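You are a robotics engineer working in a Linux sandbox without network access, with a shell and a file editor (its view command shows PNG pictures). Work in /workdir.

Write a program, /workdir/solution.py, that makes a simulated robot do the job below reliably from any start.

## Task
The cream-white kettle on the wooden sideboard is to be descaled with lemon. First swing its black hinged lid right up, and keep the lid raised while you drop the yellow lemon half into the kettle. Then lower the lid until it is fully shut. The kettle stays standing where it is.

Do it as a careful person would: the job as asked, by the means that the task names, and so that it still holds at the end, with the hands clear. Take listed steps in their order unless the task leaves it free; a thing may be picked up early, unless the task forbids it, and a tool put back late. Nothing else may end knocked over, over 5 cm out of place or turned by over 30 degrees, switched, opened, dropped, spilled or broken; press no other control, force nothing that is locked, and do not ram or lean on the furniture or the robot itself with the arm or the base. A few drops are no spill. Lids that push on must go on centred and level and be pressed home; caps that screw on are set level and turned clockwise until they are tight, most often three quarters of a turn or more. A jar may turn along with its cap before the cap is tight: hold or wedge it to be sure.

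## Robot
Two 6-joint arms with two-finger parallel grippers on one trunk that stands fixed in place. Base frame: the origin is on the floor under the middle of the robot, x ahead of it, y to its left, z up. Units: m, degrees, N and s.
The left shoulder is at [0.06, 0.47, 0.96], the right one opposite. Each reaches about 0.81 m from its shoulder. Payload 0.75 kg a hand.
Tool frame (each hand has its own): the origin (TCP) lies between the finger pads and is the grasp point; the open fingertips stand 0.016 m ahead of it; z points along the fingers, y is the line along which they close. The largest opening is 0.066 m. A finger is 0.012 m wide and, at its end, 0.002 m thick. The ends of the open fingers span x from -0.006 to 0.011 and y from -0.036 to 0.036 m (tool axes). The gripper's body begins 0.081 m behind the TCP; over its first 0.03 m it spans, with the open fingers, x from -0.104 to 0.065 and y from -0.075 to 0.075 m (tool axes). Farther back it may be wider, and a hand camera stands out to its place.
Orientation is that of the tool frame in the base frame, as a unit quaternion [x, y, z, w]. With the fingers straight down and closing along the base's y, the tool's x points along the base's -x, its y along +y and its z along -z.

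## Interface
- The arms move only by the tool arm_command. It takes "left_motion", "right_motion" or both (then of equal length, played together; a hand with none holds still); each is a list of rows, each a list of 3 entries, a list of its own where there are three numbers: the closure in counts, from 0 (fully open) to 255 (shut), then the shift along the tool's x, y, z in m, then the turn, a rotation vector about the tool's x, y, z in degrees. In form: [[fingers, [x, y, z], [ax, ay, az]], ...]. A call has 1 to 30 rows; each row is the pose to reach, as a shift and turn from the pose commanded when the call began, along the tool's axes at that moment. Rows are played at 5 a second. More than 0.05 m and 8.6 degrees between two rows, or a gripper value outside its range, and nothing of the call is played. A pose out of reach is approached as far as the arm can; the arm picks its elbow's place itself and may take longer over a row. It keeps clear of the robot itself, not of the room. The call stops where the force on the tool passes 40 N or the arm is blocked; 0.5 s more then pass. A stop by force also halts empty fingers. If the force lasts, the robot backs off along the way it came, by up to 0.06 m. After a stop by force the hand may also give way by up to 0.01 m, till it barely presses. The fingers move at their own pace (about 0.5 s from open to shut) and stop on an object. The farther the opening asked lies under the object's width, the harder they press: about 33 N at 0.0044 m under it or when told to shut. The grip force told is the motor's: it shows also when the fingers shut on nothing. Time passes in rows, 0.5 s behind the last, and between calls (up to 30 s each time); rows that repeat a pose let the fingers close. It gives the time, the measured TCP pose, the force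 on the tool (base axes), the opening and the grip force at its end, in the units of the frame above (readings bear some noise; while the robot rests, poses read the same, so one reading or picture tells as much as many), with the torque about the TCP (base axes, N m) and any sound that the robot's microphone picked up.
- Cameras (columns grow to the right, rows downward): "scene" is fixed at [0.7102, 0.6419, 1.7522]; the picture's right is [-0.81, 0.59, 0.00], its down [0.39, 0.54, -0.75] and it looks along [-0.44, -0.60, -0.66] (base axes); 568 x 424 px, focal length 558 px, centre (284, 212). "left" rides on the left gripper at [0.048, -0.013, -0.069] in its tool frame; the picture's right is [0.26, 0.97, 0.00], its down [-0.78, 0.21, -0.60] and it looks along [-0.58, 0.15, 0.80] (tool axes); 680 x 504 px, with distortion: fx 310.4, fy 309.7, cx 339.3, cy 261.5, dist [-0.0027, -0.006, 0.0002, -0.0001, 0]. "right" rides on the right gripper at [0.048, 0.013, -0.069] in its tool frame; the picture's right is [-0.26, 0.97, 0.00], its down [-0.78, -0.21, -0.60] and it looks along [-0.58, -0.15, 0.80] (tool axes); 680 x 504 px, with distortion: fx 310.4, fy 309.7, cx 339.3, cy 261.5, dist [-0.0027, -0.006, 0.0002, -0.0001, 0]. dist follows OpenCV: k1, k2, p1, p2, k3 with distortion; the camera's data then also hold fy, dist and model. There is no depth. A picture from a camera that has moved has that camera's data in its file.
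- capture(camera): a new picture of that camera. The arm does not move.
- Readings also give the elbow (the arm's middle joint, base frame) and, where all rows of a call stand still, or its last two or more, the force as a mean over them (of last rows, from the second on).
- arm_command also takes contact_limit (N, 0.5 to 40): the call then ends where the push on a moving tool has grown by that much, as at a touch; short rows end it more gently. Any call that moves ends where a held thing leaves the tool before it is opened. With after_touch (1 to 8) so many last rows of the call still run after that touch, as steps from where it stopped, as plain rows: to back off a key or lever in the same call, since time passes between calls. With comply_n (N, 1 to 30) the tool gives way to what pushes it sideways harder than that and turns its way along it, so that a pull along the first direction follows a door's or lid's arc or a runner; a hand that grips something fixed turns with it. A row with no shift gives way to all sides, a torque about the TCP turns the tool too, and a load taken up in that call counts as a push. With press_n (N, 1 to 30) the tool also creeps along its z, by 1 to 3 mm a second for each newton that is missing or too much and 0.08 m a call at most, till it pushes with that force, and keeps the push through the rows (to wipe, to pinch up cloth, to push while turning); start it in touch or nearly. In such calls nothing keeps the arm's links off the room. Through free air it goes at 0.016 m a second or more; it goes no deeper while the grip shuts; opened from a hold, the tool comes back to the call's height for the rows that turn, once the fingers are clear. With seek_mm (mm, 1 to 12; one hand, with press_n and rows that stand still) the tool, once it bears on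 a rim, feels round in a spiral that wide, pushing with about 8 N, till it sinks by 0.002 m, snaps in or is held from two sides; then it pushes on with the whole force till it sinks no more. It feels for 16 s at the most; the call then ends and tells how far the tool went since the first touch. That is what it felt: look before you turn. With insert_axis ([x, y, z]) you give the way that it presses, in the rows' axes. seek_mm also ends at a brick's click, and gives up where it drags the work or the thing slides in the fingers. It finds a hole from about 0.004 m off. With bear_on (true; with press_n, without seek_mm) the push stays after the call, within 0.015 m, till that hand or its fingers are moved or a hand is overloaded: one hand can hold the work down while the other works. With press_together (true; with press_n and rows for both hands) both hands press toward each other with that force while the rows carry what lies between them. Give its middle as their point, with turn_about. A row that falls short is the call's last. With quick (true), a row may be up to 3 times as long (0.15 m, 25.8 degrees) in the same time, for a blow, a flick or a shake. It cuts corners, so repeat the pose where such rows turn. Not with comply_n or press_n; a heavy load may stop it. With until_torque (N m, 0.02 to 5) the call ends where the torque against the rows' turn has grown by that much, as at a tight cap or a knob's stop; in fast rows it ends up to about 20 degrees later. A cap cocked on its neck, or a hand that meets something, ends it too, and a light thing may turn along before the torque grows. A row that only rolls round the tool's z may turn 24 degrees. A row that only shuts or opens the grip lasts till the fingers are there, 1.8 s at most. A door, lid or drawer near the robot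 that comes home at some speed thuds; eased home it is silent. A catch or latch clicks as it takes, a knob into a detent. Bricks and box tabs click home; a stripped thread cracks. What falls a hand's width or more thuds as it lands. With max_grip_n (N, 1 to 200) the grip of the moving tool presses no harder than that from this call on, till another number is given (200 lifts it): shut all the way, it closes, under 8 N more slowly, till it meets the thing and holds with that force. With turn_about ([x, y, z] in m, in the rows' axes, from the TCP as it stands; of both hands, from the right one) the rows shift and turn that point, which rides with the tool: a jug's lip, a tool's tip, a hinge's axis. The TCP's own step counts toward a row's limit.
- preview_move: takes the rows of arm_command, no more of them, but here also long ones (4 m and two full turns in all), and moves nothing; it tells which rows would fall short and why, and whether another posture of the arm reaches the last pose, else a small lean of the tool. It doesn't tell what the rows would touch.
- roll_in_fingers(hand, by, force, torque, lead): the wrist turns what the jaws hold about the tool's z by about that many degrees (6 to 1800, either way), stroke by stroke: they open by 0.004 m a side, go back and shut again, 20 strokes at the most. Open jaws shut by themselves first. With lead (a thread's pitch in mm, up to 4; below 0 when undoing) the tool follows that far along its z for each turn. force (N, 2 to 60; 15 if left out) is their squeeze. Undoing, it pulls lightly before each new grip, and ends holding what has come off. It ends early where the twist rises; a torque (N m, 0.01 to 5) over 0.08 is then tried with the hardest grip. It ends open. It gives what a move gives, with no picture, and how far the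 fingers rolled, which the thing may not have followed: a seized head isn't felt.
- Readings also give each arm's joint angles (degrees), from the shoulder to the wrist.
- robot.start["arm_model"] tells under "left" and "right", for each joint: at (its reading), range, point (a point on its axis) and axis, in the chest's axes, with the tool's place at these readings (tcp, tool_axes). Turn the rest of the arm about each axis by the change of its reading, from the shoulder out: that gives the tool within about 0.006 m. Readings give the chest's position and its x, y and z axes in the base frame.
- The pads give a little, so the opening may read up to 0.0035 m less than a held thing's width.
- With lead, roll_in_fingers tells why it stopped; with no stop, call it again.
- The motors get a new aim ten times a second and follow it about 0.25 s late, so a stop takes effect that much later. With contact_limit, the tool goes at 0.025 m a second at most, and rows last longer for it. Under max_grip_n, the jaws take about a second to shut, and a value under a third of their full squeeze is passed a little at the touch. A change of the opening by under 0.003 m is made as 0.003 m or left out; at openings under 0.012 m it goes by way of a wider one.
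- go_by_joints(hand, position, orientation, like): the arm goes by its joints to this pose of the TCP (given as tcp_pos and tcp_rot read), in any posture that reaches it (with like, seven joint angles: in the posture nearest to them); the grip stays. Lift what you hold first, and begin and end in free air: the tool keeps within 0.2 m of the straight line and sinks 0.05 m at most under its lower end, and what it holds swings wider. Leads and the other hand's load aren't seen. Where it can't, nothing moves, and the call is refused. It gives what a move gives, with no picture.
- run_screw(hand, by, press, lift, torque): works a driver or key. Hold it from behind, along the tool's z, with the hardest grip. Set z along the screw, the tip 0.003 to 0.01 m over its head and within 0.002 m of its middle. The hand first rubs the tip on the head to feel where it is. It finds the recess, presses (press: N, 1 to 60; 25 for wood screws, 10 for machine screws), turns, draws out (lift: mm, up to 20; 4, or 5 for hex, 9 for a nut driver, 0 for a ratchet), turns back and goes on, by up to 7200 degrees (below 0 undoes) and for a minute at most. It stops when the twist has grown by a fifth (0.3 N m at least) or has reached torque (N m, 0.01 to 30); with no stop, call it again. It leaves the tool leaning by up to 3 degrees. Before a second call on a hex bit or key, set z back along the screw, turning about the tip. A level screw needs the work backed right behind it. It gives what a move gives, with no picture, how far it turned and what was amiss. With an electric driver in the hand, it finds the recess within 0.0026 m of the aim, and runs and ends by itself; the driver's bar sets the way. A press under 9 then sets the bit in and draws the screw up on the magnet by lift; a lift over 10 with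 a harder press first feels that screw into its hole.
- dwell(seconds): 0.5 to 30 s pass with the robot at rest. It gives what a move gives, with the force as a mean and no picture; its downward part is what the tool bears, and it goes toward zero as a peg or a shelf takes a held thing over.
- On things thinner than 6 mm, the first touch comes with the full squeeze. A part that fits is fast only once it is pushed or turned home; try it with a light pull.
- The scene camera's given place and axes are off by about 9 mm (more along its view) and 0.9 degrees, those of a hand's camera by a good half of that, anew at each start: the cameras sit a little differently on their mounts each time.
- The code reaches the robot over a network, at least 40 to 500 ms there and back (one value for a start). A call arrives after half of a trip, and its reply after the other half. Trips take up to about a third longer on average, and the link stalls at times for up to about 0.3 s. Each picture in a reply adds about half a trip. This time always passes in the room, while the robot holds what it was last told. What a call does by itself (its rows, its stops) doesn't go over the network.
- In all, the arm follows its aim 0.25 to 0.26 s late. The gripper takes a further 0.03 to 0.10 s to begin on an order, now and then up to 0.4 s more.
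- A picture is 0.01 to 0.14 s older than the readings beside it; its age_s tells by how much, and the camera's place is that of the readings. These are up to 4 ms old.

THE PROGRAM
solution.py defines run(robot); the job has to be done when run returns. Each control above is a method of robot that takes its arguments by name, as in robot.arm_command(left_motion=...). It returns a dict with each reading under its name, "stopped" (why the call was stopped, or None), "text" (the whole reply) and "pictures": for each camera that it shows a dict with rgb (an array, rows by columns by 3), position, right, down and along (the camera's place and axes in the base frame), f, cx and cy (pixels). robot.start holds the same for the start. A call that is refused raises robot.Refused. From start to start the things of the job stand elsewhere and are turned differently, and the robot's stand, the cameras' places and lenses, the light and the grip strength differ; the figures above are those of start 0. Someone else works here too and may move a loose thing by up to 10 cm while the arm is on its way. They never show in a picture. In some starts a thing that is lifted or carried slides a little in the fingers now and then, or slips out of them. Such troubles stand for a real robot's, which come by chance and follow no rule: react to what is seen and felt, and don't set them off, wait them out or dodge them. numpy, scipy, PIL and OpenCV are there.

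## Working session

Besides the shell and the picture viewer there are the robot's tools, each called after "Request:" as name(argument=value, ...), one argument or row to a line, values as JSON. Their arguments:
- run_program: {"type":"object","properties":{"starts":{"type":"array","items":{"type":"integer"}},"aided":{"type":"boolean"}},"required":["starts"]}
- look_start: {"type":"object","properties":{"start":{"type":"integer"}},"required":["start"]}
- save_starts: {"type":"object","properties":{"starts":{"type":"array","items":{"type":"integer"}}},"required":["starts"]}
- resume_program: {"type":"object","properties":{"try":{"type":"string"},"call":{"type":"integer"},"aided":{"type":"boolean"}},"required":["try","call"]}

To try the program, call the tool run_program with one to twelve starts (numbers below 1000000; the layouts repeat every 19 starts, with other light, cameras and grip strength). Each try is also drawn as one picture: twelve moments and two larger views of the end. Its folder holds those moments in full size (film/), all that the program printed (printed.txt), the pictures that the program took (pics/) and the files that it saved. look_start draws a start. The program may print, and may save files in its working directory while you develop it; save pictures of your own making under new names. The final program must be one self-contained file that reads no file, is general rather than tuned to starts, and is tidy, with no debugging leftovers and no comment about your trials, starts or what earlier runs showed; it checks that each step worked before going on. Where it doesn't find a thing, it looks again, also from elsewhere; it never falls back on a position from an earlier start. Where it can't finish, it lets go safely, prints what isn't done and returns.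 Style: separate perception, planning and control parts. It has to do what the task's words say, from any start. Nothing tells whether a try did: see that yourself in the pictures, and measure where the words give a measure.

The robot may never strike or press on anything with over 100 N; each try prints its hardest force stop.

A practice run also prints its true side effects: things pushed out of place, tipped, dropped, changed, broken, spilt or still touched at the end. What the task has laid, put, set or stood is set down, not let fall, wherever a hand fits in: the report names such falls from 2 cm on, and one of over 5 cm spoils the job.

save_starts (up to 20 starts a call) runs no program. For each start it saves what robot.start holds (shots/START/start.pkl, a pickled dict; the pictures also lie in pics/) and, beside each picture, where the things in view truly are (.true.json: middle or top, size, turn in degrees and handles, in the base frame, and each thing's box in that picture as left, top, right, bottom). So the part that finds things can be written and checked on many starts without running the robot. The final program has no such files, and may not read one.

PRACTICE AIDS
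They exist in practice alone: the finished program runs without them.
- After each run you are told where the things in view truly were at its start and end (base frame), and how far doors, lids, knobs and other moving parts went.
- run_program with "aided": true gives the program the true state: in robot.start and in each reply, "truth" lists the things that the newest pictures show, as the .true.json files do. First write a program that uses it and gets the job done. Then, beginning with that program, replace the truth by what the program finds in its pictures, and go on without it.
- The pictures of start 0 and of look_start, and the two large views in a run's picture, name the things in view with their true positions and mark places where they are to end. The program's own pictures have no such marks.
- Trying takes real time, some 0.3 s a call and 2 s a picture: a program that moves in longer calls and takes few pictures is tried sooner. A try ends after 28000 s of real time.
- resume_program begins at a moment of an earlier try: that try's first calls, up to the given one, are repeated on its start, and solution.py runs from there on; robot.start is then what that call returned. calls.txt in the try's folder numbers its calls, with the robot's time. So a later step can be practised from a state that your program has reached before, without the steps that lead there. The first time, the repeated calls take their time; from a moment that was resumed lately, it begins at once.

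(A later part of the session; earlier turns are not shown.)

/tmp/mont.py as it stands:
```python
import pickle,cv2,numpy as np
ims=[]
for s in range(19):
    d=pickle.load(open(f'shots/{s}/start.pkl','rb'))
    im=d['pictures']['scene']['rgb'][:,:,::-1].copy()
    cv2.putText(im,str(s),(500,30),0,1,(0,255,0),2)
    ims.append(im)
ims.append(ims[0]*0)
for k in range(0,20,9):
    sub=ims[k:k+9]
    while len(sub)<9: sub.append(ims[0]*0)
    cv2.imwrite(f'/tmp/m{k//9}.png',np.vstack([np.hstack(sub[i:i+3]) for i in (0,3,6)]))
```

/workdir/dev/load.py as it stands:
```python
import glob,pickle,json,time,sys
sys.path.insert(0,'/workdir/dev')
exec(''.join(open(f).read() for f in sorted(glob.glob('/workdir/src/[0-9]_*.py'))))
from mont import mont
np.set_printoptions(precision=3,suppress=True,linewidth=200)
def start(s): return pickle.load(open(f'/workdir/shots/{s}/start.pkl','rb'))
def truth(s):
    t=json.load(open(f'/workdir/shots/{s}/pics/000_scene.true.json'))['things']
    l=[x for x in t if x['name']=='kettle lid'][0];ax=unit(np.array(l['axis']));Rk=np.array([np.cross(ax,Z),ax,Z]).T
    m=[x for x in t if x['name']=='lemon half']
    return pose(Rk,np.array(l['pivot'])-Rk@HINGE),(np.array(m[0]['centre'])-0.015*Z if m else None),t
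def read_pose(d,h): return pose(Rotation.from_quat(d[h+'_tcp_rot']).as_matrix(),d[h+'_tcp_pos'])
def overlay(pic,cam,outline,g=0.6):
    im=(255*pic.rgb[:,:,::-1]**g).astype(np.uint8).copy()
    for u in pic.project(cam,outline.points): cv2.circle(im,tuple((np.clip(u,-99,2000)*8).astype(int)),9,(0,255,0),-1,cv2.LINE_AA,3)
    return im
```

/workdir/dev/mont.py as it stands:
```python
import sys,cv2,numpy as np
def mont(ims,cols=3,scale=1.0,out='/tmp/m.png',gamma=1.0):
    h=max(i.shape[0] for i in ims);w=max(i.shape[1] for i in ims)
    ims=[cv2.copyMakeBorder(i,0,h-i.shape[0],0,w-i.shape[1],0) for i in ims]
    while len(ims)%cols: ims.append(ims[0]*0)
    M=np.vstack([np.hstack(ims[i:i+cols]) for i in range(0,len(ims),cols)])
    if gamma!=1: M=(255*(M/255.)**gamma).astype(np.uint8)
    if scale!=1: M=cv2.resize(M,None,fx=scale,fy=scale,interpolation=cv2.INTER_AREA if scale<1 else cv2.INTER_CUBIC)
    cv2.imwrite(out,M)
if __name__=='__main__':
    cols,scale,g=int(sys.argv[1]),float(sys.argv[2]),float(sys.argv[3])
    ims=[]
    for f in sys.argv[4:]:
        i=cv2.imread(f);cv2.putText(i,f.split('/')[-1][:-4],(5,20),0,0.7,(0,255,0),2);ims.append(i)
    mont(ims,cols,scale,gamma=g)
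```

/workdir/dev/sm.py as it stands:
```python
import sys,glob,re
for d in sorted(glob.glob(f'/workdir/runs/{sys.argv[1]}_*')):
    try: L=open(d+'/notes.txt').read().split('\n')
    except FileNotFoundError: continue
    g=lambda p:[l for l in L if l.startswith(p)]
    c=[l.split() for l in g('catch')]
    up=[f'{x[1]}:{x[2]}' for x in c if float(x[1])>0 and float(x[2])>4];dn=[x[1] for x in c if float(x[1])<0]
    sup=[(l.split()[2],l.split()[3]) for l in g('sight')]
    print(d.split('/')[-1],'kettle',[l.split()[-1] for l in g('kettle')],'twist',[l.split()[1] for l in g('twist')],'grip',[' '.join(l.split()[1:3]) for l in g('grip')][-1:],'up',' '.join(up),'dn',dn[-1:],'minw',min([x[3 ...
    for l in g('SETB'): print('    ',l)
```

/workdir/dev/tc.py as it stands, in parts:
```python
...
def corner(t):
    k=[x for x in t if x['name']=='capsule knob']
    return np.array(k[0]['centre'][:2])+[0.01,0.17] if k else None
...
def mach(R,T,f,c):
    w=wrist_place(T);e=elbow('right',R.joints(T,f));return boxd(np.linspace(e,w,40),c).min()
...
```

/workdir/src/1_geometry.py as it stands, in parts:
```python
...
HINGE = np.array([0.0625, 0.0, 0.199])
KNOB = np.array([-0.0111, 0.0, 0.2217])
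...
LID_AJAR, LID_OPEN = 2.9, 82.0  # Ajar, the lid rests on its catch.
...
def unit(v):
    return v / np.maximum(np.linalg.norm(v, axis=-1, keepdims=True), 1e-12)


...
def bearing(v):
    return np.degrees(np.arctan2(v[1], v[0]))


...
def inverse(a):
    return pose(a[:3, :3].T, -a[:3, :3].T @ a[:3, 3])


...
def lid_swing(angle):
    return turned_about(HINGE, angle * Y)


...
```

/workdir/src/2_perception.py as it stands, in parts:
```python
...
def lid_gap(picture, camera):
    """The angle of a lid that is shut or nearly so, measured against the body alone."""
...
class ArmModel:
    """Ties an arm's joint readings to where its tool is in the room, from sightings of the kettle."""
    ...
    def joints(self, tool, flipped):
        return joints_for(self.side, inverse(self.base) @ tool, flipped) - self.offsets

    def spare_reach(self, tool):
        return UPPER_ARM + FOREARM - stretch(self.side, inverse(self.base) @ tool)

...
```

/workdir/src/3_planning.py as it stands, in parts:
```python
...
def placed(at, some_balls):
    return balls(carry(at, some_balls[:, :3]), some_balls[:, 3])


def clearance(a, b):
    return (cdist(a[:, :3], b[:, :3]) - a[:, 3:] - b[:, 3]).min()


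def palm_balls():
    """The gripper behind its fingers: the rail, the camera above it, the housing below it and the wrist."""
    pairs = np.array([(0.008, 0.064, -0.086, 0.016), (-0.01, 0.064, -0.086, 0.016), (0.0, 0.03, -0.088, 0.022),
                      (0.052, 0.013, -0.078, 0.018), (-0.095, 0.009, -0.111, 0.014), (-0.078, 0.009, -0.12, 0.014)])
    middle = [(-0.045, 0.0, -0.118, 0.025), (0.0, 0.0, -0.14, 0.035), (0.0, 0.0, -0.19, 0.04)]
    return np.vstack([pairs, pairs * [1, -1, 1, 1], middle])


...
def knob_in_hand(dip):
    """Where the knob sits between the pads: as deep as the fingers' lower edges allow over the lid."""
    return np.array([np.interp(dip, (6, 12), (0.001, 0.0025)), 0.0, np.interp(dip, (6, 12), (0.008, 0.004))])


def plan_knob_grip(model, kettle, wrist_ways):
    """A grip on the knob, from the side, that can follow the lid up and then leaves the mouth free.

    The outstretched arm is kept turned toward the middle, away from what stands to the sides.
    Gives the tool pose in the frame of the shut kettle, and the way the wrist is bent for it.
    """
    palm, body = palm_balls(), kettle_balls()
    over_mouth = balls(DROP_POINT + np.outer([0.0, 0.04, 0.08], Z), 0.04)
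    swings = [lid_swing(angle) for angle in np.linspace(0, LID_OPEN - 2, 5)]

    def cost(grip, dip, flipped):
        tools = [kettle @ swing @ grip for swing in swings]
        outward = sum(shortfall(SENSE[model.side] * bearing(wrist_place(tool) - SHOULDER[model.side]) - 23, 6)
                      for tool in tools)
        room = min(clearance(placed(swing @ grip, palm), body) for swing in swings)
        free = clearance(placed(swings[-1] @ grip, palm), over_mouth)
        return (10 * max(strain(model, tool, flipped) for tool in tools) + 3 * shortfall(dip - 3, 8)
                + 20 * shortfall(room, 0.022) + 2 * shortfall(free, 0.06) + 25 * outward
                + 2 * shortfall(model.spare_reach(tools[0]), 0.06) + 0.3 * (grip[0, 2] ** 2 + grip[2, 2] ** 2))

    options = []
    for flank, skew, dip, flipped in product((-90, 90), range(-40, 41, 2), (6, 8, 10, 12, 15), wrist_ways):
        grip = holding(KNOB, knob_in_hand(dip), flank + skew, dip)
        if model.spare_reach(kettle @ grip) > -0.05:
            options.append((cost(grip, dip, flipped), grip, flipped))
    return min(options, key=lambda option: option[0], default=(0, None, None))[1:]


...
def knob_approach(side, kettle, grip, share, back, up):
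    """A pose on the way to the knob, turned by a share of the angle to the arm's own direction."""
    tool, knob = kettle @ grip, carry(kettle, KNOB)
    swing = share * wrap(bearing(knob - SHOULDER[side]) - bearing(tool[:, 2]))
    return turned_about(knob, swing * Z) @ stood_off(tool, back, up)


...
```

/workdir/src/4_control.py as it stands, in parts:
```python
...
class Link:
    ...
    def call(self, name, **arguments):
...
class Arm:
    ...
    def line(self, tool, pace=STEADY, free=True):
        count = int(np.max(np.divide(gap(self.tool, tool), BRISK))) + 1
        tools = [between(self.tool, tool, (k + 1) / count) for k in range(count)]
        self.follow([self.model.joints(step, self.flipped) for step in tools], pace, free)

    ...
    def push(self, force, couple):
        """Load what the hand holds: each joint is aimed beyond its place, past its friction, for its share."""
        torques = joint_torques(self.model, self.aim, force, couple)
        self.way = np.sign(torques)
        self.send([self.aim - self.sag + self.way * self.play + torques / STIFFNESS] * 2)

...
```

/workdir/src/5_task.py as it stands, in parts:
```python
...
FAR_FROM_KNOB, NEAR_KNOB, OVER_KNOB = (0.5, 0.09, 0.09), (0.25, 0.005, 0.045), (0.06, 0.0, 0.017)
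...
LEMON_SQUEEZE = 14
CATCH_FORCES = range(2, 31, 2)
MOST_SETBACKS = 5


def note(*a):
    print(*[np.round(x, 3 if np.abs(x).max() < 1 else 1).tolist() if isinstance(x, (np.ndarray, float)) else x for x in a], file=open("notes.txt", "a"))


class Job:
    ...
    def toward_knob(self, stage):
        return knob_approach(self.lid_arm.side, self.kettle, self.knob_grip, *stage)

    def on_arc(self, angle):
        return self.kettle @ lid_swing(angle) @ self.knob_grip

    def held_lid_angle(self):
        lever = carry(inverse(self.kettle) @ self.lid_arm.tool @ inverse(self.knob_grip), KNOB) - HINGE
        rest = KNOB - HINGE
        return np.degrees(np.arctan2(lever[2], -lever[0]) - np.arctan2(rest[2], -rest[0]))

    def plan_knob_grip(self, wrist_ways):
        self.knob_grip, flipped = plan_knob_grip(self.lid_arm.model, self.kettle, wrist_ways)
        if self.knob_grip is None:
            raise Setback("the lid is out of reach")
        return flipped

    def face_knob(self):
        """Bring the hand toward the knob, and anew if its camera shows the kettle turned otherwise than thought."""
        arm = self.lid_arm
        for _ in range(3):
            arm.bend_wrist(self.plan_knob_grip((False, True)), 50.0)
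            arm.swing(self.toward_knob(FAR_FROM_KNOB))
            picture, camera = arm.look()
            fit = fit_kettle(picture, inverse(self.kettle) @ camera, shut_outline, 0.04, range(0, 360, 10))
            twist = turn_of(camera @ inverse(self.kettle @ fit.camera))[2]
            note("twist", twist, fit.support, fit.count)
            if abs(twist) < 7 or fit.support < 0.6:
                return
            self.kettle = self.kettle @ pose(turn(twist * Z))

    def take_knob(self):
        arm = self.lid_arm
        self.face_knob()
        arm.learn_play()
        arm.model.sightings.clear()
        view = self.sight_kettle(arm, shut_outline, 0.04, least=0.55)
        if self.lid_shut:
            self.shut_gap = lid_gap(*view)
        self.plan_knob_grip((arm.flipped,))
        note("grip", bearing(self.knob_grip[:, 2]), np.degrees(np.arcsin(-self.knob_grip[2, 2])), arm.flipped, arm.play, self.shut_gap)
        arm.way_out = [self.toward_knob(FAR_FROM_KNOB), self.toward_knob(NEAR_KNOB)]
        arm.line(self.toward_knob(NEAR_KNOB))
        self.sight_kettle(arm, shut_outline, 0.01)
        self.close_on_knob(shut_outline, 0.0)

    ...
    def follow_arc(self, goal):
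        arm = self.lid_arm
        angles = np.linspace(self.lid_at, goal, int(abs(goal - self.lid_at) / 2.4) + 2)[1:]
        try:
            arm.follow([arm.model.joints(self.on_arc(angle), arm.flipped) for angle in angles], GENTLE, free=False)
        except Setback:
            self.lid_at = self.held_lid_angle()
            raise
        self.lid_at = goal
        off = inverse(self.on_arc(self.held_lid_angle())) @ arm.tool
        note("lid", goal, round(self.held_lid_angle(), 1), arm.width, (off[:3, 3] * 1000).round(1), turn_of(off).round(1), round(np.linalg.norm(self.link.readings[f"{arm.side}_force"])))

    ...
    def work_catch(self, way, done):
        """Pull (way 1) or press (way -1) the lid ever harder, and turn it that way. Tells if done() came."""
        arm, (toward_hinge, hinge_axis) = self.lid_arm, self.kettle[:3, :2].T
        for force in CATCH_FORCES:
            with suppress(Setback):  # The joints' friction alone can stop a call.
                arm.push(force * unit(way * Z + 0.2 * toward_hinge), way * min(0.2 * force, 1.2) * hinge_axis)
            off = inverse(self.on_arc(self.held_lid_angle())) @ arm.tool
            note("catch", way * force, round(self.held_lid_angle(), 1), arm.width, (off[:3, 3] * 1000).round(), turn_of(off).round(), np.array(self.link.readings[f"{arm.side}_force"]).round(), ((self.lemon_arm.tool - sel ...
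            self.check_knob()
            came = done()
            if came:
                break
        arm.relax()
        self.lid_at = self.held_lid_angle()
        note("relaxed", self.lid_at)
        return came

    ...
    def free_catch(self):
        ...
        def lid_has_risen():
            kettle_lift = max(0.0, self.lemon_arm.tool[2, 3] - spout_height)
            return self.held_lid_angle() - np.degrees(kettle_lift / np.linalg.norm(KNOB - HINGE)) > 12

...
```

```bash
cd /workdir && python3 dev/sm.py 023; sed -n 1,45p runs/023_start216/notes.txt; grep -h "catch\|SETB\|relaxed" runs/023_start200/notes.txt
```

```text
023_start200 kettle ['0.898', '0.87'] twist ['1.6', '0.461'] grip ['104.0 6.0'] up 8:4.5 10:4.2 12:4.5 14:10.2 16:11.3 18:22.4 4:5.2 6:6.9 8:7.3 10:8.6 12:10.7 14:11.3 16:13.0 dn ['-22'] minw 0.0 | sight min ('0.59', '36') 34 | spout ['-3.7]', '-1.7]'] ease 8 | top [['82.0', '82.5']] lem ['0.053', '0.053'] ["dropped ['thud']"] ["ajar 0.25 ['thud', 'click']"]
     SETBACK the knob is not in the fingers
     SETBACK the lemon has moved
023_start204 kettle ['0.879'] twist ['-3.1'] grip ['90.0 12.0'] up 12:7.1 14:10.9 16:13.0 dn ['-16'] minw 0.022 | sight min ('0.46', '31') 31 | spout ['-2.3]'] ease 9 | top [['82.0', '81.2']] lem ['0.054', '0.053'] ["dropped ['thud']"] ["ajar 1.0 ['thud', 'click']"]
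023_start205 kettle ['0.876'] twist ['-0.179'] grip ['90.0 12.0'] up 8:5.6 10:5.4 12:6.9 14:9.2 16:9.8 18:10.9 20:11.0 22:11.9 24:15.4 dn ['-14'] minw 0.021 | sight min ('0.53', '32') 32 | spout ['-0.5]'] ease 6 | top [['82.0', '80.3']] lem ['0.053', '0.053'] ["dropped ['thud']"] ["ajar 0.25 ['thud', 'click']"]
023_start206 kettle ['0.875'] twist ['3.3'] grip ['74.0 6.0'] up 14:10.2 16:13.9 dn ['-18'] minw 0.021 | sight min ('0.59', '40') 40 | spout ['3.6]'] ease 9 | top [['82.0', '81.5']] lem ['0.053', '0.053'] ["dropped ['thud']"] ["ajar 0.25 ['thud', 'click']"]
023_start208 kettle ['0.897'] twist ['2.0'] grip ['94.0 12.0'] up 10:4.3 12:6.6 14:9.7 16:13.3 dn ['-6'] minw 0.02 | sight min ('0.63', '52') 40 | spout ['3.5]'] ease 9 | top [['82.0', '83.6']] lem ['0.053', '0.053'] ["dropped ['thud']"] ["ajar -0.5 ['thud', 'click']"]
023_start216 kettle ['0.72', '0.776'] twist ['1.5', '0.614'] grip ['104.0 6.0'] up 10:6.5 12:6.7 14:6.8 16:20.6 14:4.4 16:6.2 18:13.7 dn ['-6'] minw 0.0 | sight min ('0.56', '35') 33 | spout ['-2.2]', '-1.1]'] ease 10 | top [['82.0', '82.0']] lem ['0.053', '0.052'] ["dropped ['thud']"] ["ajar 0.0 ['thud', 'click']"]
     SETBACK the knob is not in the fingers
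023_start221 kettle ['0.925'] twist ['2.4'] grip ['116.0 12.0'] up 6:4.5 8:7.1 10:10.8 12:11.8 14:12.8 dn ['-10'] minw 0.021 | sight min ('0.65', '33') 33 | spout ['-1.9]'] ease 10 | top [['82.0', '82.3']] lem ['0.053', '0.053'] ["dropped ['thud']"] ["ajar 1.0 ['thud', 'click']"]
     SETBACK the lemon has moved
023_start222 kettle ['0.787'] twist ['-0.999'] grip ['104.0 12.0'] up 12:10.8 14:12.5 dn ['-4'] minw 0.021 | sight min ('0.71', '94') 34 | spout ['-1.7]'] ease 5 | top [['82.0', '81.4']] lem ['0.053', '0.052'] ["dropped ['thud']"] ["ajar 0.5 ['thud', 'click']"]
kettle [0.424, 0.055] -0.981 0.72
lemons [0.422, 0.225, 0.893, 0.923]
twist 1.5 0.845 158
sight right 0.84 158 [-6.1, 1.6, -10.7] 4.4
grip 104.0 6.0 True [0.2, 1.1, 0.3, 0.6, 0.3, 0.0] -1.0
sight right 0.88 79 [-2.0, 1.3, 0.2] 1.9
sight right 0.86 57 [-0.064, 0.184, 0.114] 1.4
ease [1.3, -0.9, -3.9] 1.0
ease [-0.423, -0.864, 0.681] 0.151
knob 0.023 [-0.1, -0.5, 1.9]
sight left 0.73 43 [-1.9, -5.7, 2.5] 3.6
sight left 0.73 36 [-3.3, -1.7, -2.1] 0.719
ease [0.3, -0.4, 1.4] 0.686
spout [0.9, 0.8, -2.2]
catch 2 1.9 0.023 [0.0, -0.0, -1.0] [0.0, 0.0, -1.0] [0.0, 1.0, -8.0] [0.0, -0.0, 0.0]
catch 4 2.0 0.022 [-0.0, -0.0, -1.0] [-0.0, -0.0, 2.0] [-7.0, -4.0, -11.0] [-0.0, 0.0, -0.0]
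catch 6 2.4 0.022 [-0.0, 0.0, -1.0] [-0.0, -0.0, 3.0] [-10.0, -7.0, -14.0] [0.0, 0.0, -0.0]
catch 8 2.9 0.022 [-0.0, 0.0, -1.0] [-0.0, -1.0, 3.0] [-13.0, -9.0, -16.0] [0.0, 0.0, -0.0]
catch 10 6.5 0.017 [0.0, -1.0, -0.0] [-1.0, -1.0, -1.0] [16.0, 12.0, -5.0] [0.0, 0.0, -0.0]
catch 12 6.7 0.017 [0.0, -1.0, -0.0] [-1.0, -1.0, -1.0] [-10.0, -8.0, -18.0] [0.0, 0.0, -0.0]
catch 14 6.8 0.017 [0.0, -1.0, -0.0] [-1.0, -1.0, -1.0] [-18.0, -12.0, -21.0] [0.0, 0.0, -0.0]
catch 16 20.6 0.0 [3.0, -10.0, -2.0] [-3.0, -2.0, -15.0] [-7.0, -5.0, -2.0] [0.0, 1.0, -0.0]
SETBACK the knob is not in the fingers
kettle [0.423, 0.055] -0.737 0.776
lemons [0.419, 0.227, 0.9, 0.94]
twist 0.614 0.835 152
sight right 0.86 155 [0.052, -0.639, -0.345] 0.703
grip 104.0 6.0 True [0.2, 1.1, 0.5, 0.2, 0.0, 0.2] -1.0
sight right 0.84 82 [-1.9, 1.7, 0.5] 1.5
sight right 0.78 54 [-0.746, -0.747, -0.475] 0.563
ease [0.252, 0.176, -0.151] 0.432
knob 0.023 [0.414, -0.513, -0.808]
sight left 0.82 51 [0.9, -1.8, 3.2] 0.622
sight left 0.83 39 [-1.7, -7.9, -1.3] 4.0
ease [1.5, -0.6, 2.3] 0.725
spout [3.0, 1.3, -1.1]
catch 2 -0.2 0.023 [-0.0, 0.0, -0.0] [0.0, -0.0, 1.0] [0.0, 1.0, -9.0] [-0.0, 0.0, 1.0]
catch 4 -0.3 0.023 [-0.0, 0.0, -0.0] [0.0, -0.0, 3.0] [23.0, 19.0, -0.0] [-0.0, 0.0, 1.0]
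catch 6 0.2 0.023 [-0.0, 0.0, -0.0] [0.0, -0.0, 4.0] [-0.0, 4.0, -10.0] [-1.0, -0.0, 1.0]
catch 8 0.4 0.023 [-0.0, 0.0, -0.0] [0.0, -0.0, 4.0] [19.0, 16.0, -7.0] [-1.0, -0.0, 1.0]
catch 10 -0.1 0.023 [-0.0, 0.0, -1.0] [0.0, -0.0, 4.0] [19.0, 17.0, -6.0] [-1.0, -0.0, 1.0]
catch 12 0.7 0.023 [-0.0, -0.0, -1.0] [0.0, -0.0, 4.0] [9.0, 11.0, -11.0] [-1.0, -1.0, 1.0]
catch 14 4.4 0.023 [-0.0, -0.0, -1.0] [-1.0, -0.0, 3.0] [9.0, 10.0, -12.0] [-0.0, -0.0, 1.0]
catch 16 6.2 0.023 [-0.0, -0.0, -1.0] [-1.0, -0.0, 1.0] [4.0, 8.0, -12.0] [-0.0, -0.0, 1.0]
catch 18 13.7 0.023 [0.0, -2.0, -3.0] [-2.0, -1.0, -7.0] [13.0, 12.0, -9.0] [-0.0, -0.0, 1.0]
catch 2 1.7 0.022 [0.0, -1.0, 0.0] [-0.0, -0.0, -0.0] [-14.0, -8.0, -12.0] [-0.0, -0.0, -1.0]
catch 4 3.0 0.021 [0.0, -1.0, 1.0] [-0.0, -0.0, 0.0] [-14.0, -8.0, -12.0] [-0.0, -0.0, -0.0]
catch 6 3.7 0.021 [1.0, -1.0, 1.0] [-0.0, -0.0, 1.0] [6.0, 6.0, -5.0] [-0.0, -0.0, -0.0]
catch 8 4.5 0.02 [1.0, -1.0, 1.0] [-1.0, -1.0, 1.0] [-15.0, -11.0, -15.0] [-0.0, -0.0, -0.0]
catch 10 4.2 0.02 [1.0, -1.0, 1.0] [-0.0, -1.0, 1.0] [3.0, 5.0, -10.0] [0.0, 0.0, -0.0]
catch 12 4.5 0.02 [1.0, -1.0, 1.0] [-1.0, -1.0, 1.0] [-15.0, -9.0, -18.0] [0.0, 0.0, -0.0]
catch 14 10.2 0.019 [1.0, -3.0, 0.0] [-1.0, -1.0, -4.0] [-10.0, -4.0, -14.0] [-0.0, -0.0, -0.0]
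catch 16 11.3 0.019 [1.0, -3.0, 1.0] [-1.0, -1.0, -4.0] [14.0, 14.0, -7.0] [-0.0, -0.0, -0.0]
catch 18 22.4 0.0 [4.0, -12.0, -2.0] [-3.0, -2.0, -18.0] [-5.0, -5.0, -3.0] [0.0, -0.0, -0.0]
SETBACK the knob is not in the fingers
catch 2 4.0 0.023 [0.0, -0.0, -0.0] [-1.0, -0.0, -2.0] [24.0, 17.0, 4.0] [-0.0, -0.0, 1.0]
catch 4 5.2 0.023 [-0.0, 0.0, -0.0] [-1.0, -0.0, -2.0] [22.0, 18.0, 4.0] [-0.0, -0.0, 1.0]
catch 6 6.9 0.023 [-0.0, 1.0, -1.0] [-1.0, -0.0, -1.0] [23.0, 20.0, 3.0] [-0.0, -0.0, 1.0]
catch 8 7.3 0.023 [0.0, -0.0, -0.0] [-2.0, -0.0, -1.0] [27.0, 23.0, 3.0] [-0.0, 0.0, 0.0]
catch 10 8.6 0.022 [-0.0, -0.0, -1.0] [-2.0, -0.0, -2.0] [-9.0, -2.0, -11.0] [-1.0, -0.0, 0.0]
catch 12 10.7 0.022 [-0.0, -1.0, -1.0] [-2.0, -1.0, -4.0] [-3.0, 2.0, -9.0] [-1.0, -0.0, 0.0]
catch 14 11.3 0.022 [0.0, -1.0, -1.0] [-2.0, -1.0, -4.0] [4.0, 7.0, -7.0] [-1.0, -0.0, 0.0]
catch 16 13.0 0.022 [0.0, -1.0, -2.0] [-3.0, -1.0, -7.0] [-3.0, -3.0, -2.0] [-1.0, -0.0, 1.0]
relaxed 14.2
SETBACK the lemon has moved
catch -2 3.7 0.023 [-0.0, 1.0, 2.0] [-0.0, 0.0, -2.0] [-12.0, -8.0, 3.0] 
catch -4 3.4 0.023 [-0.0, 1.0, 2.0] [-0.0, 0.0, -3.0] [-5.0, -5.0, 5.0] 
catch -6 2.7 0.023 [-0.0, 1.0, 1.0] [-0.0, 0.0, -5.0] [-3.0, -3.0, 7.0] 
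catch -8 2.2 0.023 [-0.0, 2.0, 2.0] [0.0, 0.0, -5.0] [1.0, 2.0, 10.0] 
catch -10 2.2 0.023 [-0.0, 2.0, 2.0] [0.0, 0.0, -5.0] [-7.0, -5.0, 10.0] 
catch -12 2.2 0.023 [-0.0, 2.0, 2.0] [0.0, 0.0, -5.0] [-10.0, -6.0, 10.0] 
catch -14 1.9 0.023 [-0.0, 1.0, 1.0] [0.0, 1.0, -5.0] [8.0, 7.0, 17.0] 
catch -16 1.7 0.023 [-0.0, 1.0, 1.0] [0.0, 1.0, -5.0] [1.0, 3.0, 18.0] 
catch -18 1.7 0.023 [-0.0, 1.0, 1.0] [0.0, 1.0, -5.0] [-8.0, -5.0, 16.0] 
catch -20 1.7 0.023 [-0.0, 1.0, 1.0] [0.0, 1.0, -5.0] [-15.0, -10.0, 14.0] 
catch -22 -0.3 0.023 [-1.0, 3.0, 1.0] [0.0, 1.0, -3.0] [-2.0, 2.0, 22.0] 
relaxed 0.18
```

```bash
cd /workdir && grep -n "sight\|twist\|lemons\|SETB" runs/023_start204/notes.txt; grep -n "lemons\|SETB" runs/023_start221/notes.txt runs/023_start200/notes.txt runs/023_start222/notes.txt runs/023_start205/notes.txt | cut -c10-; python3 dev/mont.py 4 0.55 1 runs/023_start204/fit*.jpg
```

```text
2:lemons [0.331, 0.315, 0.905, 0.973]
3:twist -3.1 0.896 129
4:sight right 0.9 129 [-39.3, -2.6, -0.2] 3.2
6:sight right 0.81 79 [4.0, -3.3, 0.4] 0.531
7:sight right 0.84 63 [-0.508, -0.865, -0.973] 0.507
12:sight left 0.87 61 [-31.1, -16.7, 6.1] 3.6
13:sight left 0.69 35 [2.1, -1.8, -2.3] 2.2
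26:sight right 0.81 57 [-0.036, 0.268, 0.896] 0.565
27:sight right 0.46 31 [-3.2, -1.9, 0.1] 1.2
28:sight right 0.57 35 [-1.4, 2.0, 2.7] 3.7
30:sight right 0.8 59 [2.7, 1.1, -1.5] 1.9
39:sight left 0.68 98 [-1.7, 4.5, -0.6] 1.1
40:lemons [0.321, 0.318, 0.899, 0.94]
41:lemons [0.324, 0.321, 0.901, 0.873]
42:lemons [0.325, 0.322, 0.901, 0.805]
48:lemons
49:lemons
63:sight right 0.86 150 [-1.3, 2.2, -2.0] 1.3
start221/notes.txt:2:lemons [0.349, 0.301, 0.878, 0.528]
start221/notes.txt:40:lemons [0.338, 0.315, 0.896, 0.957]
start221/notes.txt:41:lemons [0.4, 0.305, 0.901, 0.942]
start221/notes.txt:42:SETBACK the lemon has moved
start221/notes.txt:43:lemons [0.418, 0.284, 0.875, 0.856]
start221/notes.txt:44:lemons [0.396, 0.302, 0.904, 0.873]
start221/notes.txt:45:lemons [0.397, 0.303, 0.903, 0.808]
start221/notes.txt:46:lemons [0.397, 0.303, 0.904, 0.874]
start221/notes.txt:52:lemons
start221/notes.txt:53:lemons
start200/notes.txt:2:lemons [0.42, 0.264, 0.843, 0.956]
start200/notes.txt:23:SETBACK the knob is not in the fingers
start200/notes.txt:25:lemons [0.42, 0.263, 0.841, 0.956]
start200/notes.txt:60:lemons [0.422, 0.29, 0.911, 0.873]
start200/notes.txt:61:lemons [0.442, 0.341, 0.912, 0.893]
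start200/notes.txt:62:SETBACK the lemon has moved
start200/notes.txt:63:lemons [0.447, 0.337, 0.878, 0.99]
start200/notes.txt:64:lemons [0.442, 0.346, 0.911, 0.923]
start200/notes.txt:65:lemons [0.443, 0.346, 0.909, 0.906]
start200/notes.txt:66:lemons [0.444, 0.345, 0.91, 0.808]
start200/notes.txt:72:lemons
start200/notes.txt:73:lemons
start222/notes.txt:2:lemons [0.359, 0.248, 0.871, 0.413]
start222/notes.txt:3:lemons [0.385, 0.187, 0.906, 0.99]
start222/notes.txt:36:lemons [0.36, 0.225, 0.893, 0.923]
start222/notes.txt:37:lemons [0.359, 0.223, 0.896, 0.99]
start222/notes.txt:38:lemons [0.361, 0.224, 0.898, 0.891]
start222/notes.txt:39:lemons [0.361, 0.224, 0.899, 0.839]
start222/notes.txt:45:lemons
start222/notes.txt:46:lemons
start205/notes.txt:2:lemons [0.349, 0.188, 0.875, 0.438]
start205/notes.txt:3:lemons [0.327, 0.172, 0.889, 0.973]
start205/notes.txt:42:lemons [0.333, 0.158, 0.9, 0.94]
start205/notes.txt:43:lemons [0.336, 0.161, 0.9, 0.973]
start205/notes.txt:44:lemons [0.337, 0.163, 0.901, 0.856]
start205/notes.txt:50:lemons
start205/notes.txt:51:lemons
```

View /tmp/m.png

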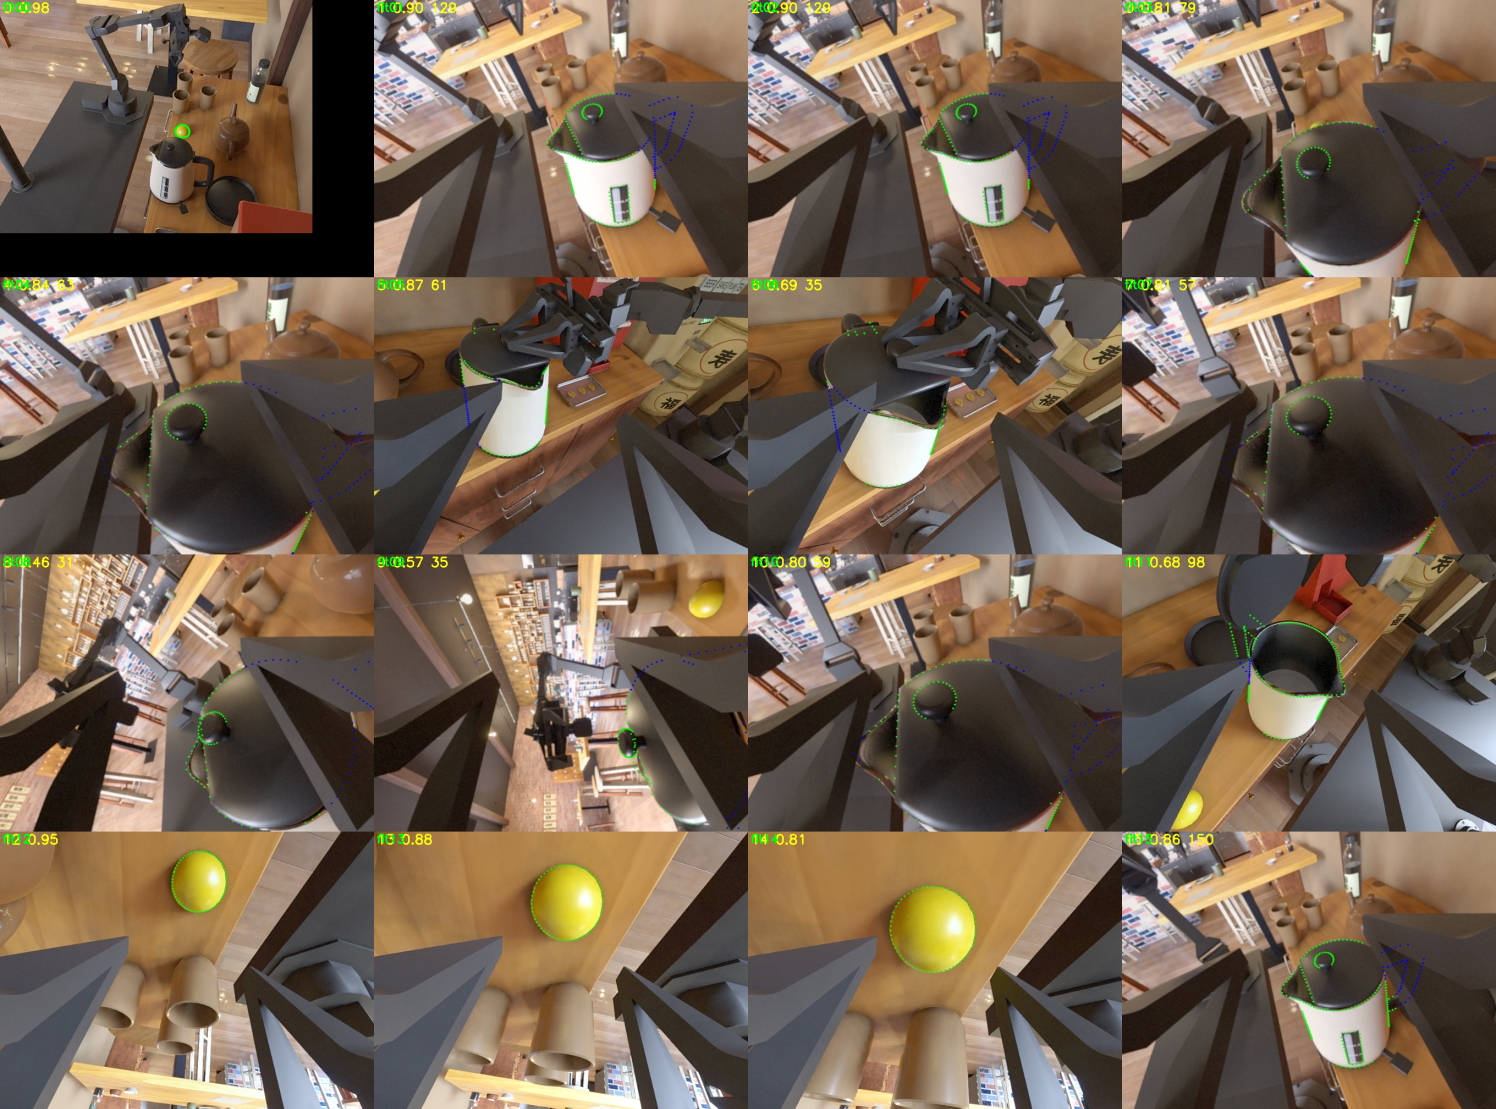

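```bash
cd /workdir && python3 - <<'E'
def rep(a,b):
    global s
    assert s.count(a)==1,(a,s.count(a))
    s=s.replace(a,b)
p='src/3_planning.py'
s=open(p).read()
rep('''def plan_knob_grip(model, kettle, wrist_ways):
    """A grip on the knob, from the side, that can follow the lid up and then leaves the mouth free.
''','''def plan_knob_grip(model, kettle, top, wrist_ways):
    """A grip on the knob, from the side, that can follow the lid up to `top` and then leaves the mouth free.
''')
rep("np.linspace(0, LID_OPEN - 2, 5)","np.linspace(0, top - 2, 5)")
rep("(0.001, 0.0025)), 0.0","(0.002, 0.0035)), 0.0")
rep("free = clearance(placed(swings[-1] @ grip, palm), over_mouth)","free = clearance(placed(lid_swing(LID_OPEN) @ grip, palm), over_mouth)")
open(p,'w').write(s)
p='src/5_task.py'
s=open(p).read()
rep('''    def plan_knob_grip(self, wrist_ways):
        self.knob_grip, flipped = plan_knob_grip(self.lid_arm.model, self.kettle, wrist_ways)
''','''    def plan_knob_grip(self, top, any_wrist=False):
        wrist_ways = (False, True) if any_wrist else (self.lid_arm.flipped,)
        self.knob_grip, flipped = plan_knob_grip(self.lid_arm.model, self.kettle, top, wrist_ways)
''')
rep("self.plan_knob_grip((False, True))","self.plan_knob_grip(LID_OPEN, any_wrist=True)")
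rep('''            self.shut_gap = lid_gap(*view)
        self.plan_knob_grip((arm.flipped,))
''','''            self.shut_gap = lid_gap(*view)
        self.plan_knob_grip(LID_FREE + 15)
''')
rep('''        arm.line(self.toward_knob(NEAR_KNOB))
        for angles in''','''        arm.line(self.toward_knob(NEAR_KNOB))
        self.plan_knob_grip(LID_OPEN)
        for angles in''')
rep("        self.plan_knob_grip((arm.flipped,))\n","        self.plan_knob_grip(LID_OPEN)\n")
rep("np.linalg.norm(KNOB - HINGE)) > 12","np.linalg.norm(KNOB - HINGE)) > LID_FREE")
rep("CATCH_FORCES = range(2, 31, 2)\n","CATCH_FORCES = range(2, 31, 2)\nLID_FREE = 12.0  # A hand that has got this far up the arc has the lid off its catch.\nARM_GIVE = 1.2  # Degrees of the arc that the free hand goes for each newton that it is set to push with.\n")
old=s[s.index("        arm, (toward_hinge, hinge_axis)"):s.index("            off = inverse(self.on_arc(self.held_lid_angle())) @ arm.tool\n            note(\"catch\"")]
rep(old,'''        arm, (toward_hinge, hinge_axis) = self.lid_arm, self.kettle[:3, :2].T
        for force in CATCH_FORCES:
            gone = max(0.0, way * (self.held_lid_angle() - self.lid_at))
            load = max(2.0, force - gone / ARM_GIVE)
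            arm.aim = arm.model.joints(self.on_arc(self.lid_at + way * gone), arm.flipped)
            with suppress(Setback):  # The joints' friction alone can stop a call.
                arm.push(load * unit(way * Z + 0.2 * toward_hinge), way * min(0.2 * load, 1.2) * hinge_axis)
''')
open(p,'w').write(s)
p='dev/sm.py'
s=open(p).read()
rep("for l in g('grip')][-1:]","for l in g('grip')][-2:]")
open(p,'w').write(s)
E
sh build.sh dev; cat dev/tc6.py
```

```text
1559 solution.py
from tc import *
R=ArmModel('right');palm=palm_balls()
for s in range(19):
    K,L,t=truth(s);c=corner(t)
    g,f=plan_knob_grip(R,K,(False,True))
    A=np.linspace(0,82,9);T=[K@lid_swing(a)@g for a in A]
    ob=np.vstack([kettle_balls(),lid_balls(3)])
    print(s,int(f),'hd',round(bearing(g[:,2])),round(np.degrees(np.arcsin(-g[2,2]))),'mach',round(1000*min(mach(R,x,f,c) for x in T)),'spare',round(1000*R.spare_reach(T[0])),round(1000*R.spare_reach(T[-1])),'open hand',[round(1000*clearance(placed(lid_swing(a)@g,hand_balls(OPENING)),ob)) for a in (20,40,60,80)])
```

```bash
cd /workdir && cat > dev/tc6.py <<'E'
from tc import *
R=ArmModel('right');palm=palm_balls()
for s in range(19):
    K,L,t=truth(s);c=corner(t);out='%2d'%s;ways=(False,True)
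    for top in (82,27):
        g,f=plan_knob_grip(R,K,top,ways);ways=(f,)
        A=np.linspace(0,top,9);T=[K@lid_swing(a)@g for a in A]+[knob_approach('right',K,g,*st) for st in (FAR_FROM_KNOB,NEAR_KNOB)]
        out+=' | flip %d hd %3d dip %2d mach %3d spare %3d %3d wrist %3d'%(f,round(bearing(g[:,2])),round(np.degrees(np.arcsin(-g[2,2]))),1000*min(mach(R,x,f,c) for x in T),1000*R.spare_reach(T[0]),1000*R.spare_reach(T[8]),min(abs(R.joints(x,f)[4]) for x in T))
    print(out)
E
cd dev && python3 tc6.py
```

```text
 0 | flip 1 hd 104 dip  6 mach  64 spare  49   1 wrist  49 | flip 1 hd  90 dip 12 mach 101 spare  82  43 wrist  38
 1 | flip 1 hd  62 dip  6 mach  49 spare 213  10 wrist  13 | flip 1 hd  88 dip 12 mach  79 spare 148 106 wrist  39
 2 | flip 0 hd  90 dip 12 mach 374 spare 106 185 wrist  37 | flip 0 hd  90 dip 12 mach 419 spare 106 122 wrist  39
 3 | flip 0 hd 118 dip 10 mach 362 spare  47 103 wrist  37 | flip 0 hd 124 dip 12 mach 353 spare  59  90 wrist  33
 4 | flip 1 hd  70 dip  8 mach  53 spare 185  11 wrist  20 | flip 1 hd  90 dip 12 mach  84 spare 133  94 wrist  39
 5 | flip 0 hd  98 dip 12 mach 364 spare  60 150 wrist  43 | flip 0 hd  98 dip 12 mach 374 spare  60  83 wrist  43
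 6 | flip 0 hd  98 dip 12 mach 321 spare  59 147 wrist  40 | flip 0 hd  98 dip 12 mach 339 spare  59  82 wrist  40
 7 | flip 1 hd 104 dip  6 mach 118 spare  48   5 wrist  41 | flip 1 hd  90 dip 12 mach 159 spare  77  41 wrist  31
 8 | flip 1 hd  90 dip 12 mach 118 spare 151  56 wrist  30 | flip 1 hd  90 dip 12 mach 176 spare 151 116 wrist  30
 9 | flip 1 hd 104 dip  6 mach 116 spare  50   6 wrist  41 | flip 1 hd  90 dip 12 mach 157 spare  78  42 wrist  31
10 | flip 1 hd 104 dip  6 mach 119 spare  47   4 wrist  41 | flip 1 hd  90 dip 12 mach 160 spare  75  40 wrist  31
11 | flip 0 hd  92 dip 12 mach 452 spare  63 138 wrist  33 | flip 0 hd  92 dip 12 mach 490 spare  63  79 wrist  34
12 | flip 0 hd 116 dip 12 mach 374 spare  49 116 wrist  37 | flip 0 hd 120 dip 12 mach 368 spare  59  89 wrist  34
13 | flip 0 hd 102 dip 12 mach 340 spare  57 142 wrist  39 | flip 0 hd 102 dip 12 mach 349 spare  57  81 wrist  39
14 | flip 1 hd  90 dip 12 mach 116 spare 118  28 wrist  27 | flip 1 hd  90 dip 12 mach 176 spare 118  85 wrist  27
15 | flip 1 hd  90 dip 12 mach 104 spare 134  36 wrist  32 | flip 1 hd  90 dip 12 mach 156 spare 134  98 wrist  32
16 | flip 1 hd 106 dip 10 mach  88 spare  68  22 wrist  48 | flip 1 hd  90 dip 12 mach 139 spare 111  73 wrist  35
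17 | flip 0 hd 118 dip 10 mach 390 spare  36  91 wrist  35 | flip 0 hd 126 dip 12 mach 377 spare  53  83 wrist  30
18 | flip 0 hd  90 dip 12 mach 427 spare  60 156 wrist  47 | flip 0 hd  90 dip 12 mach 439 spare  60  80 wrist  47
```

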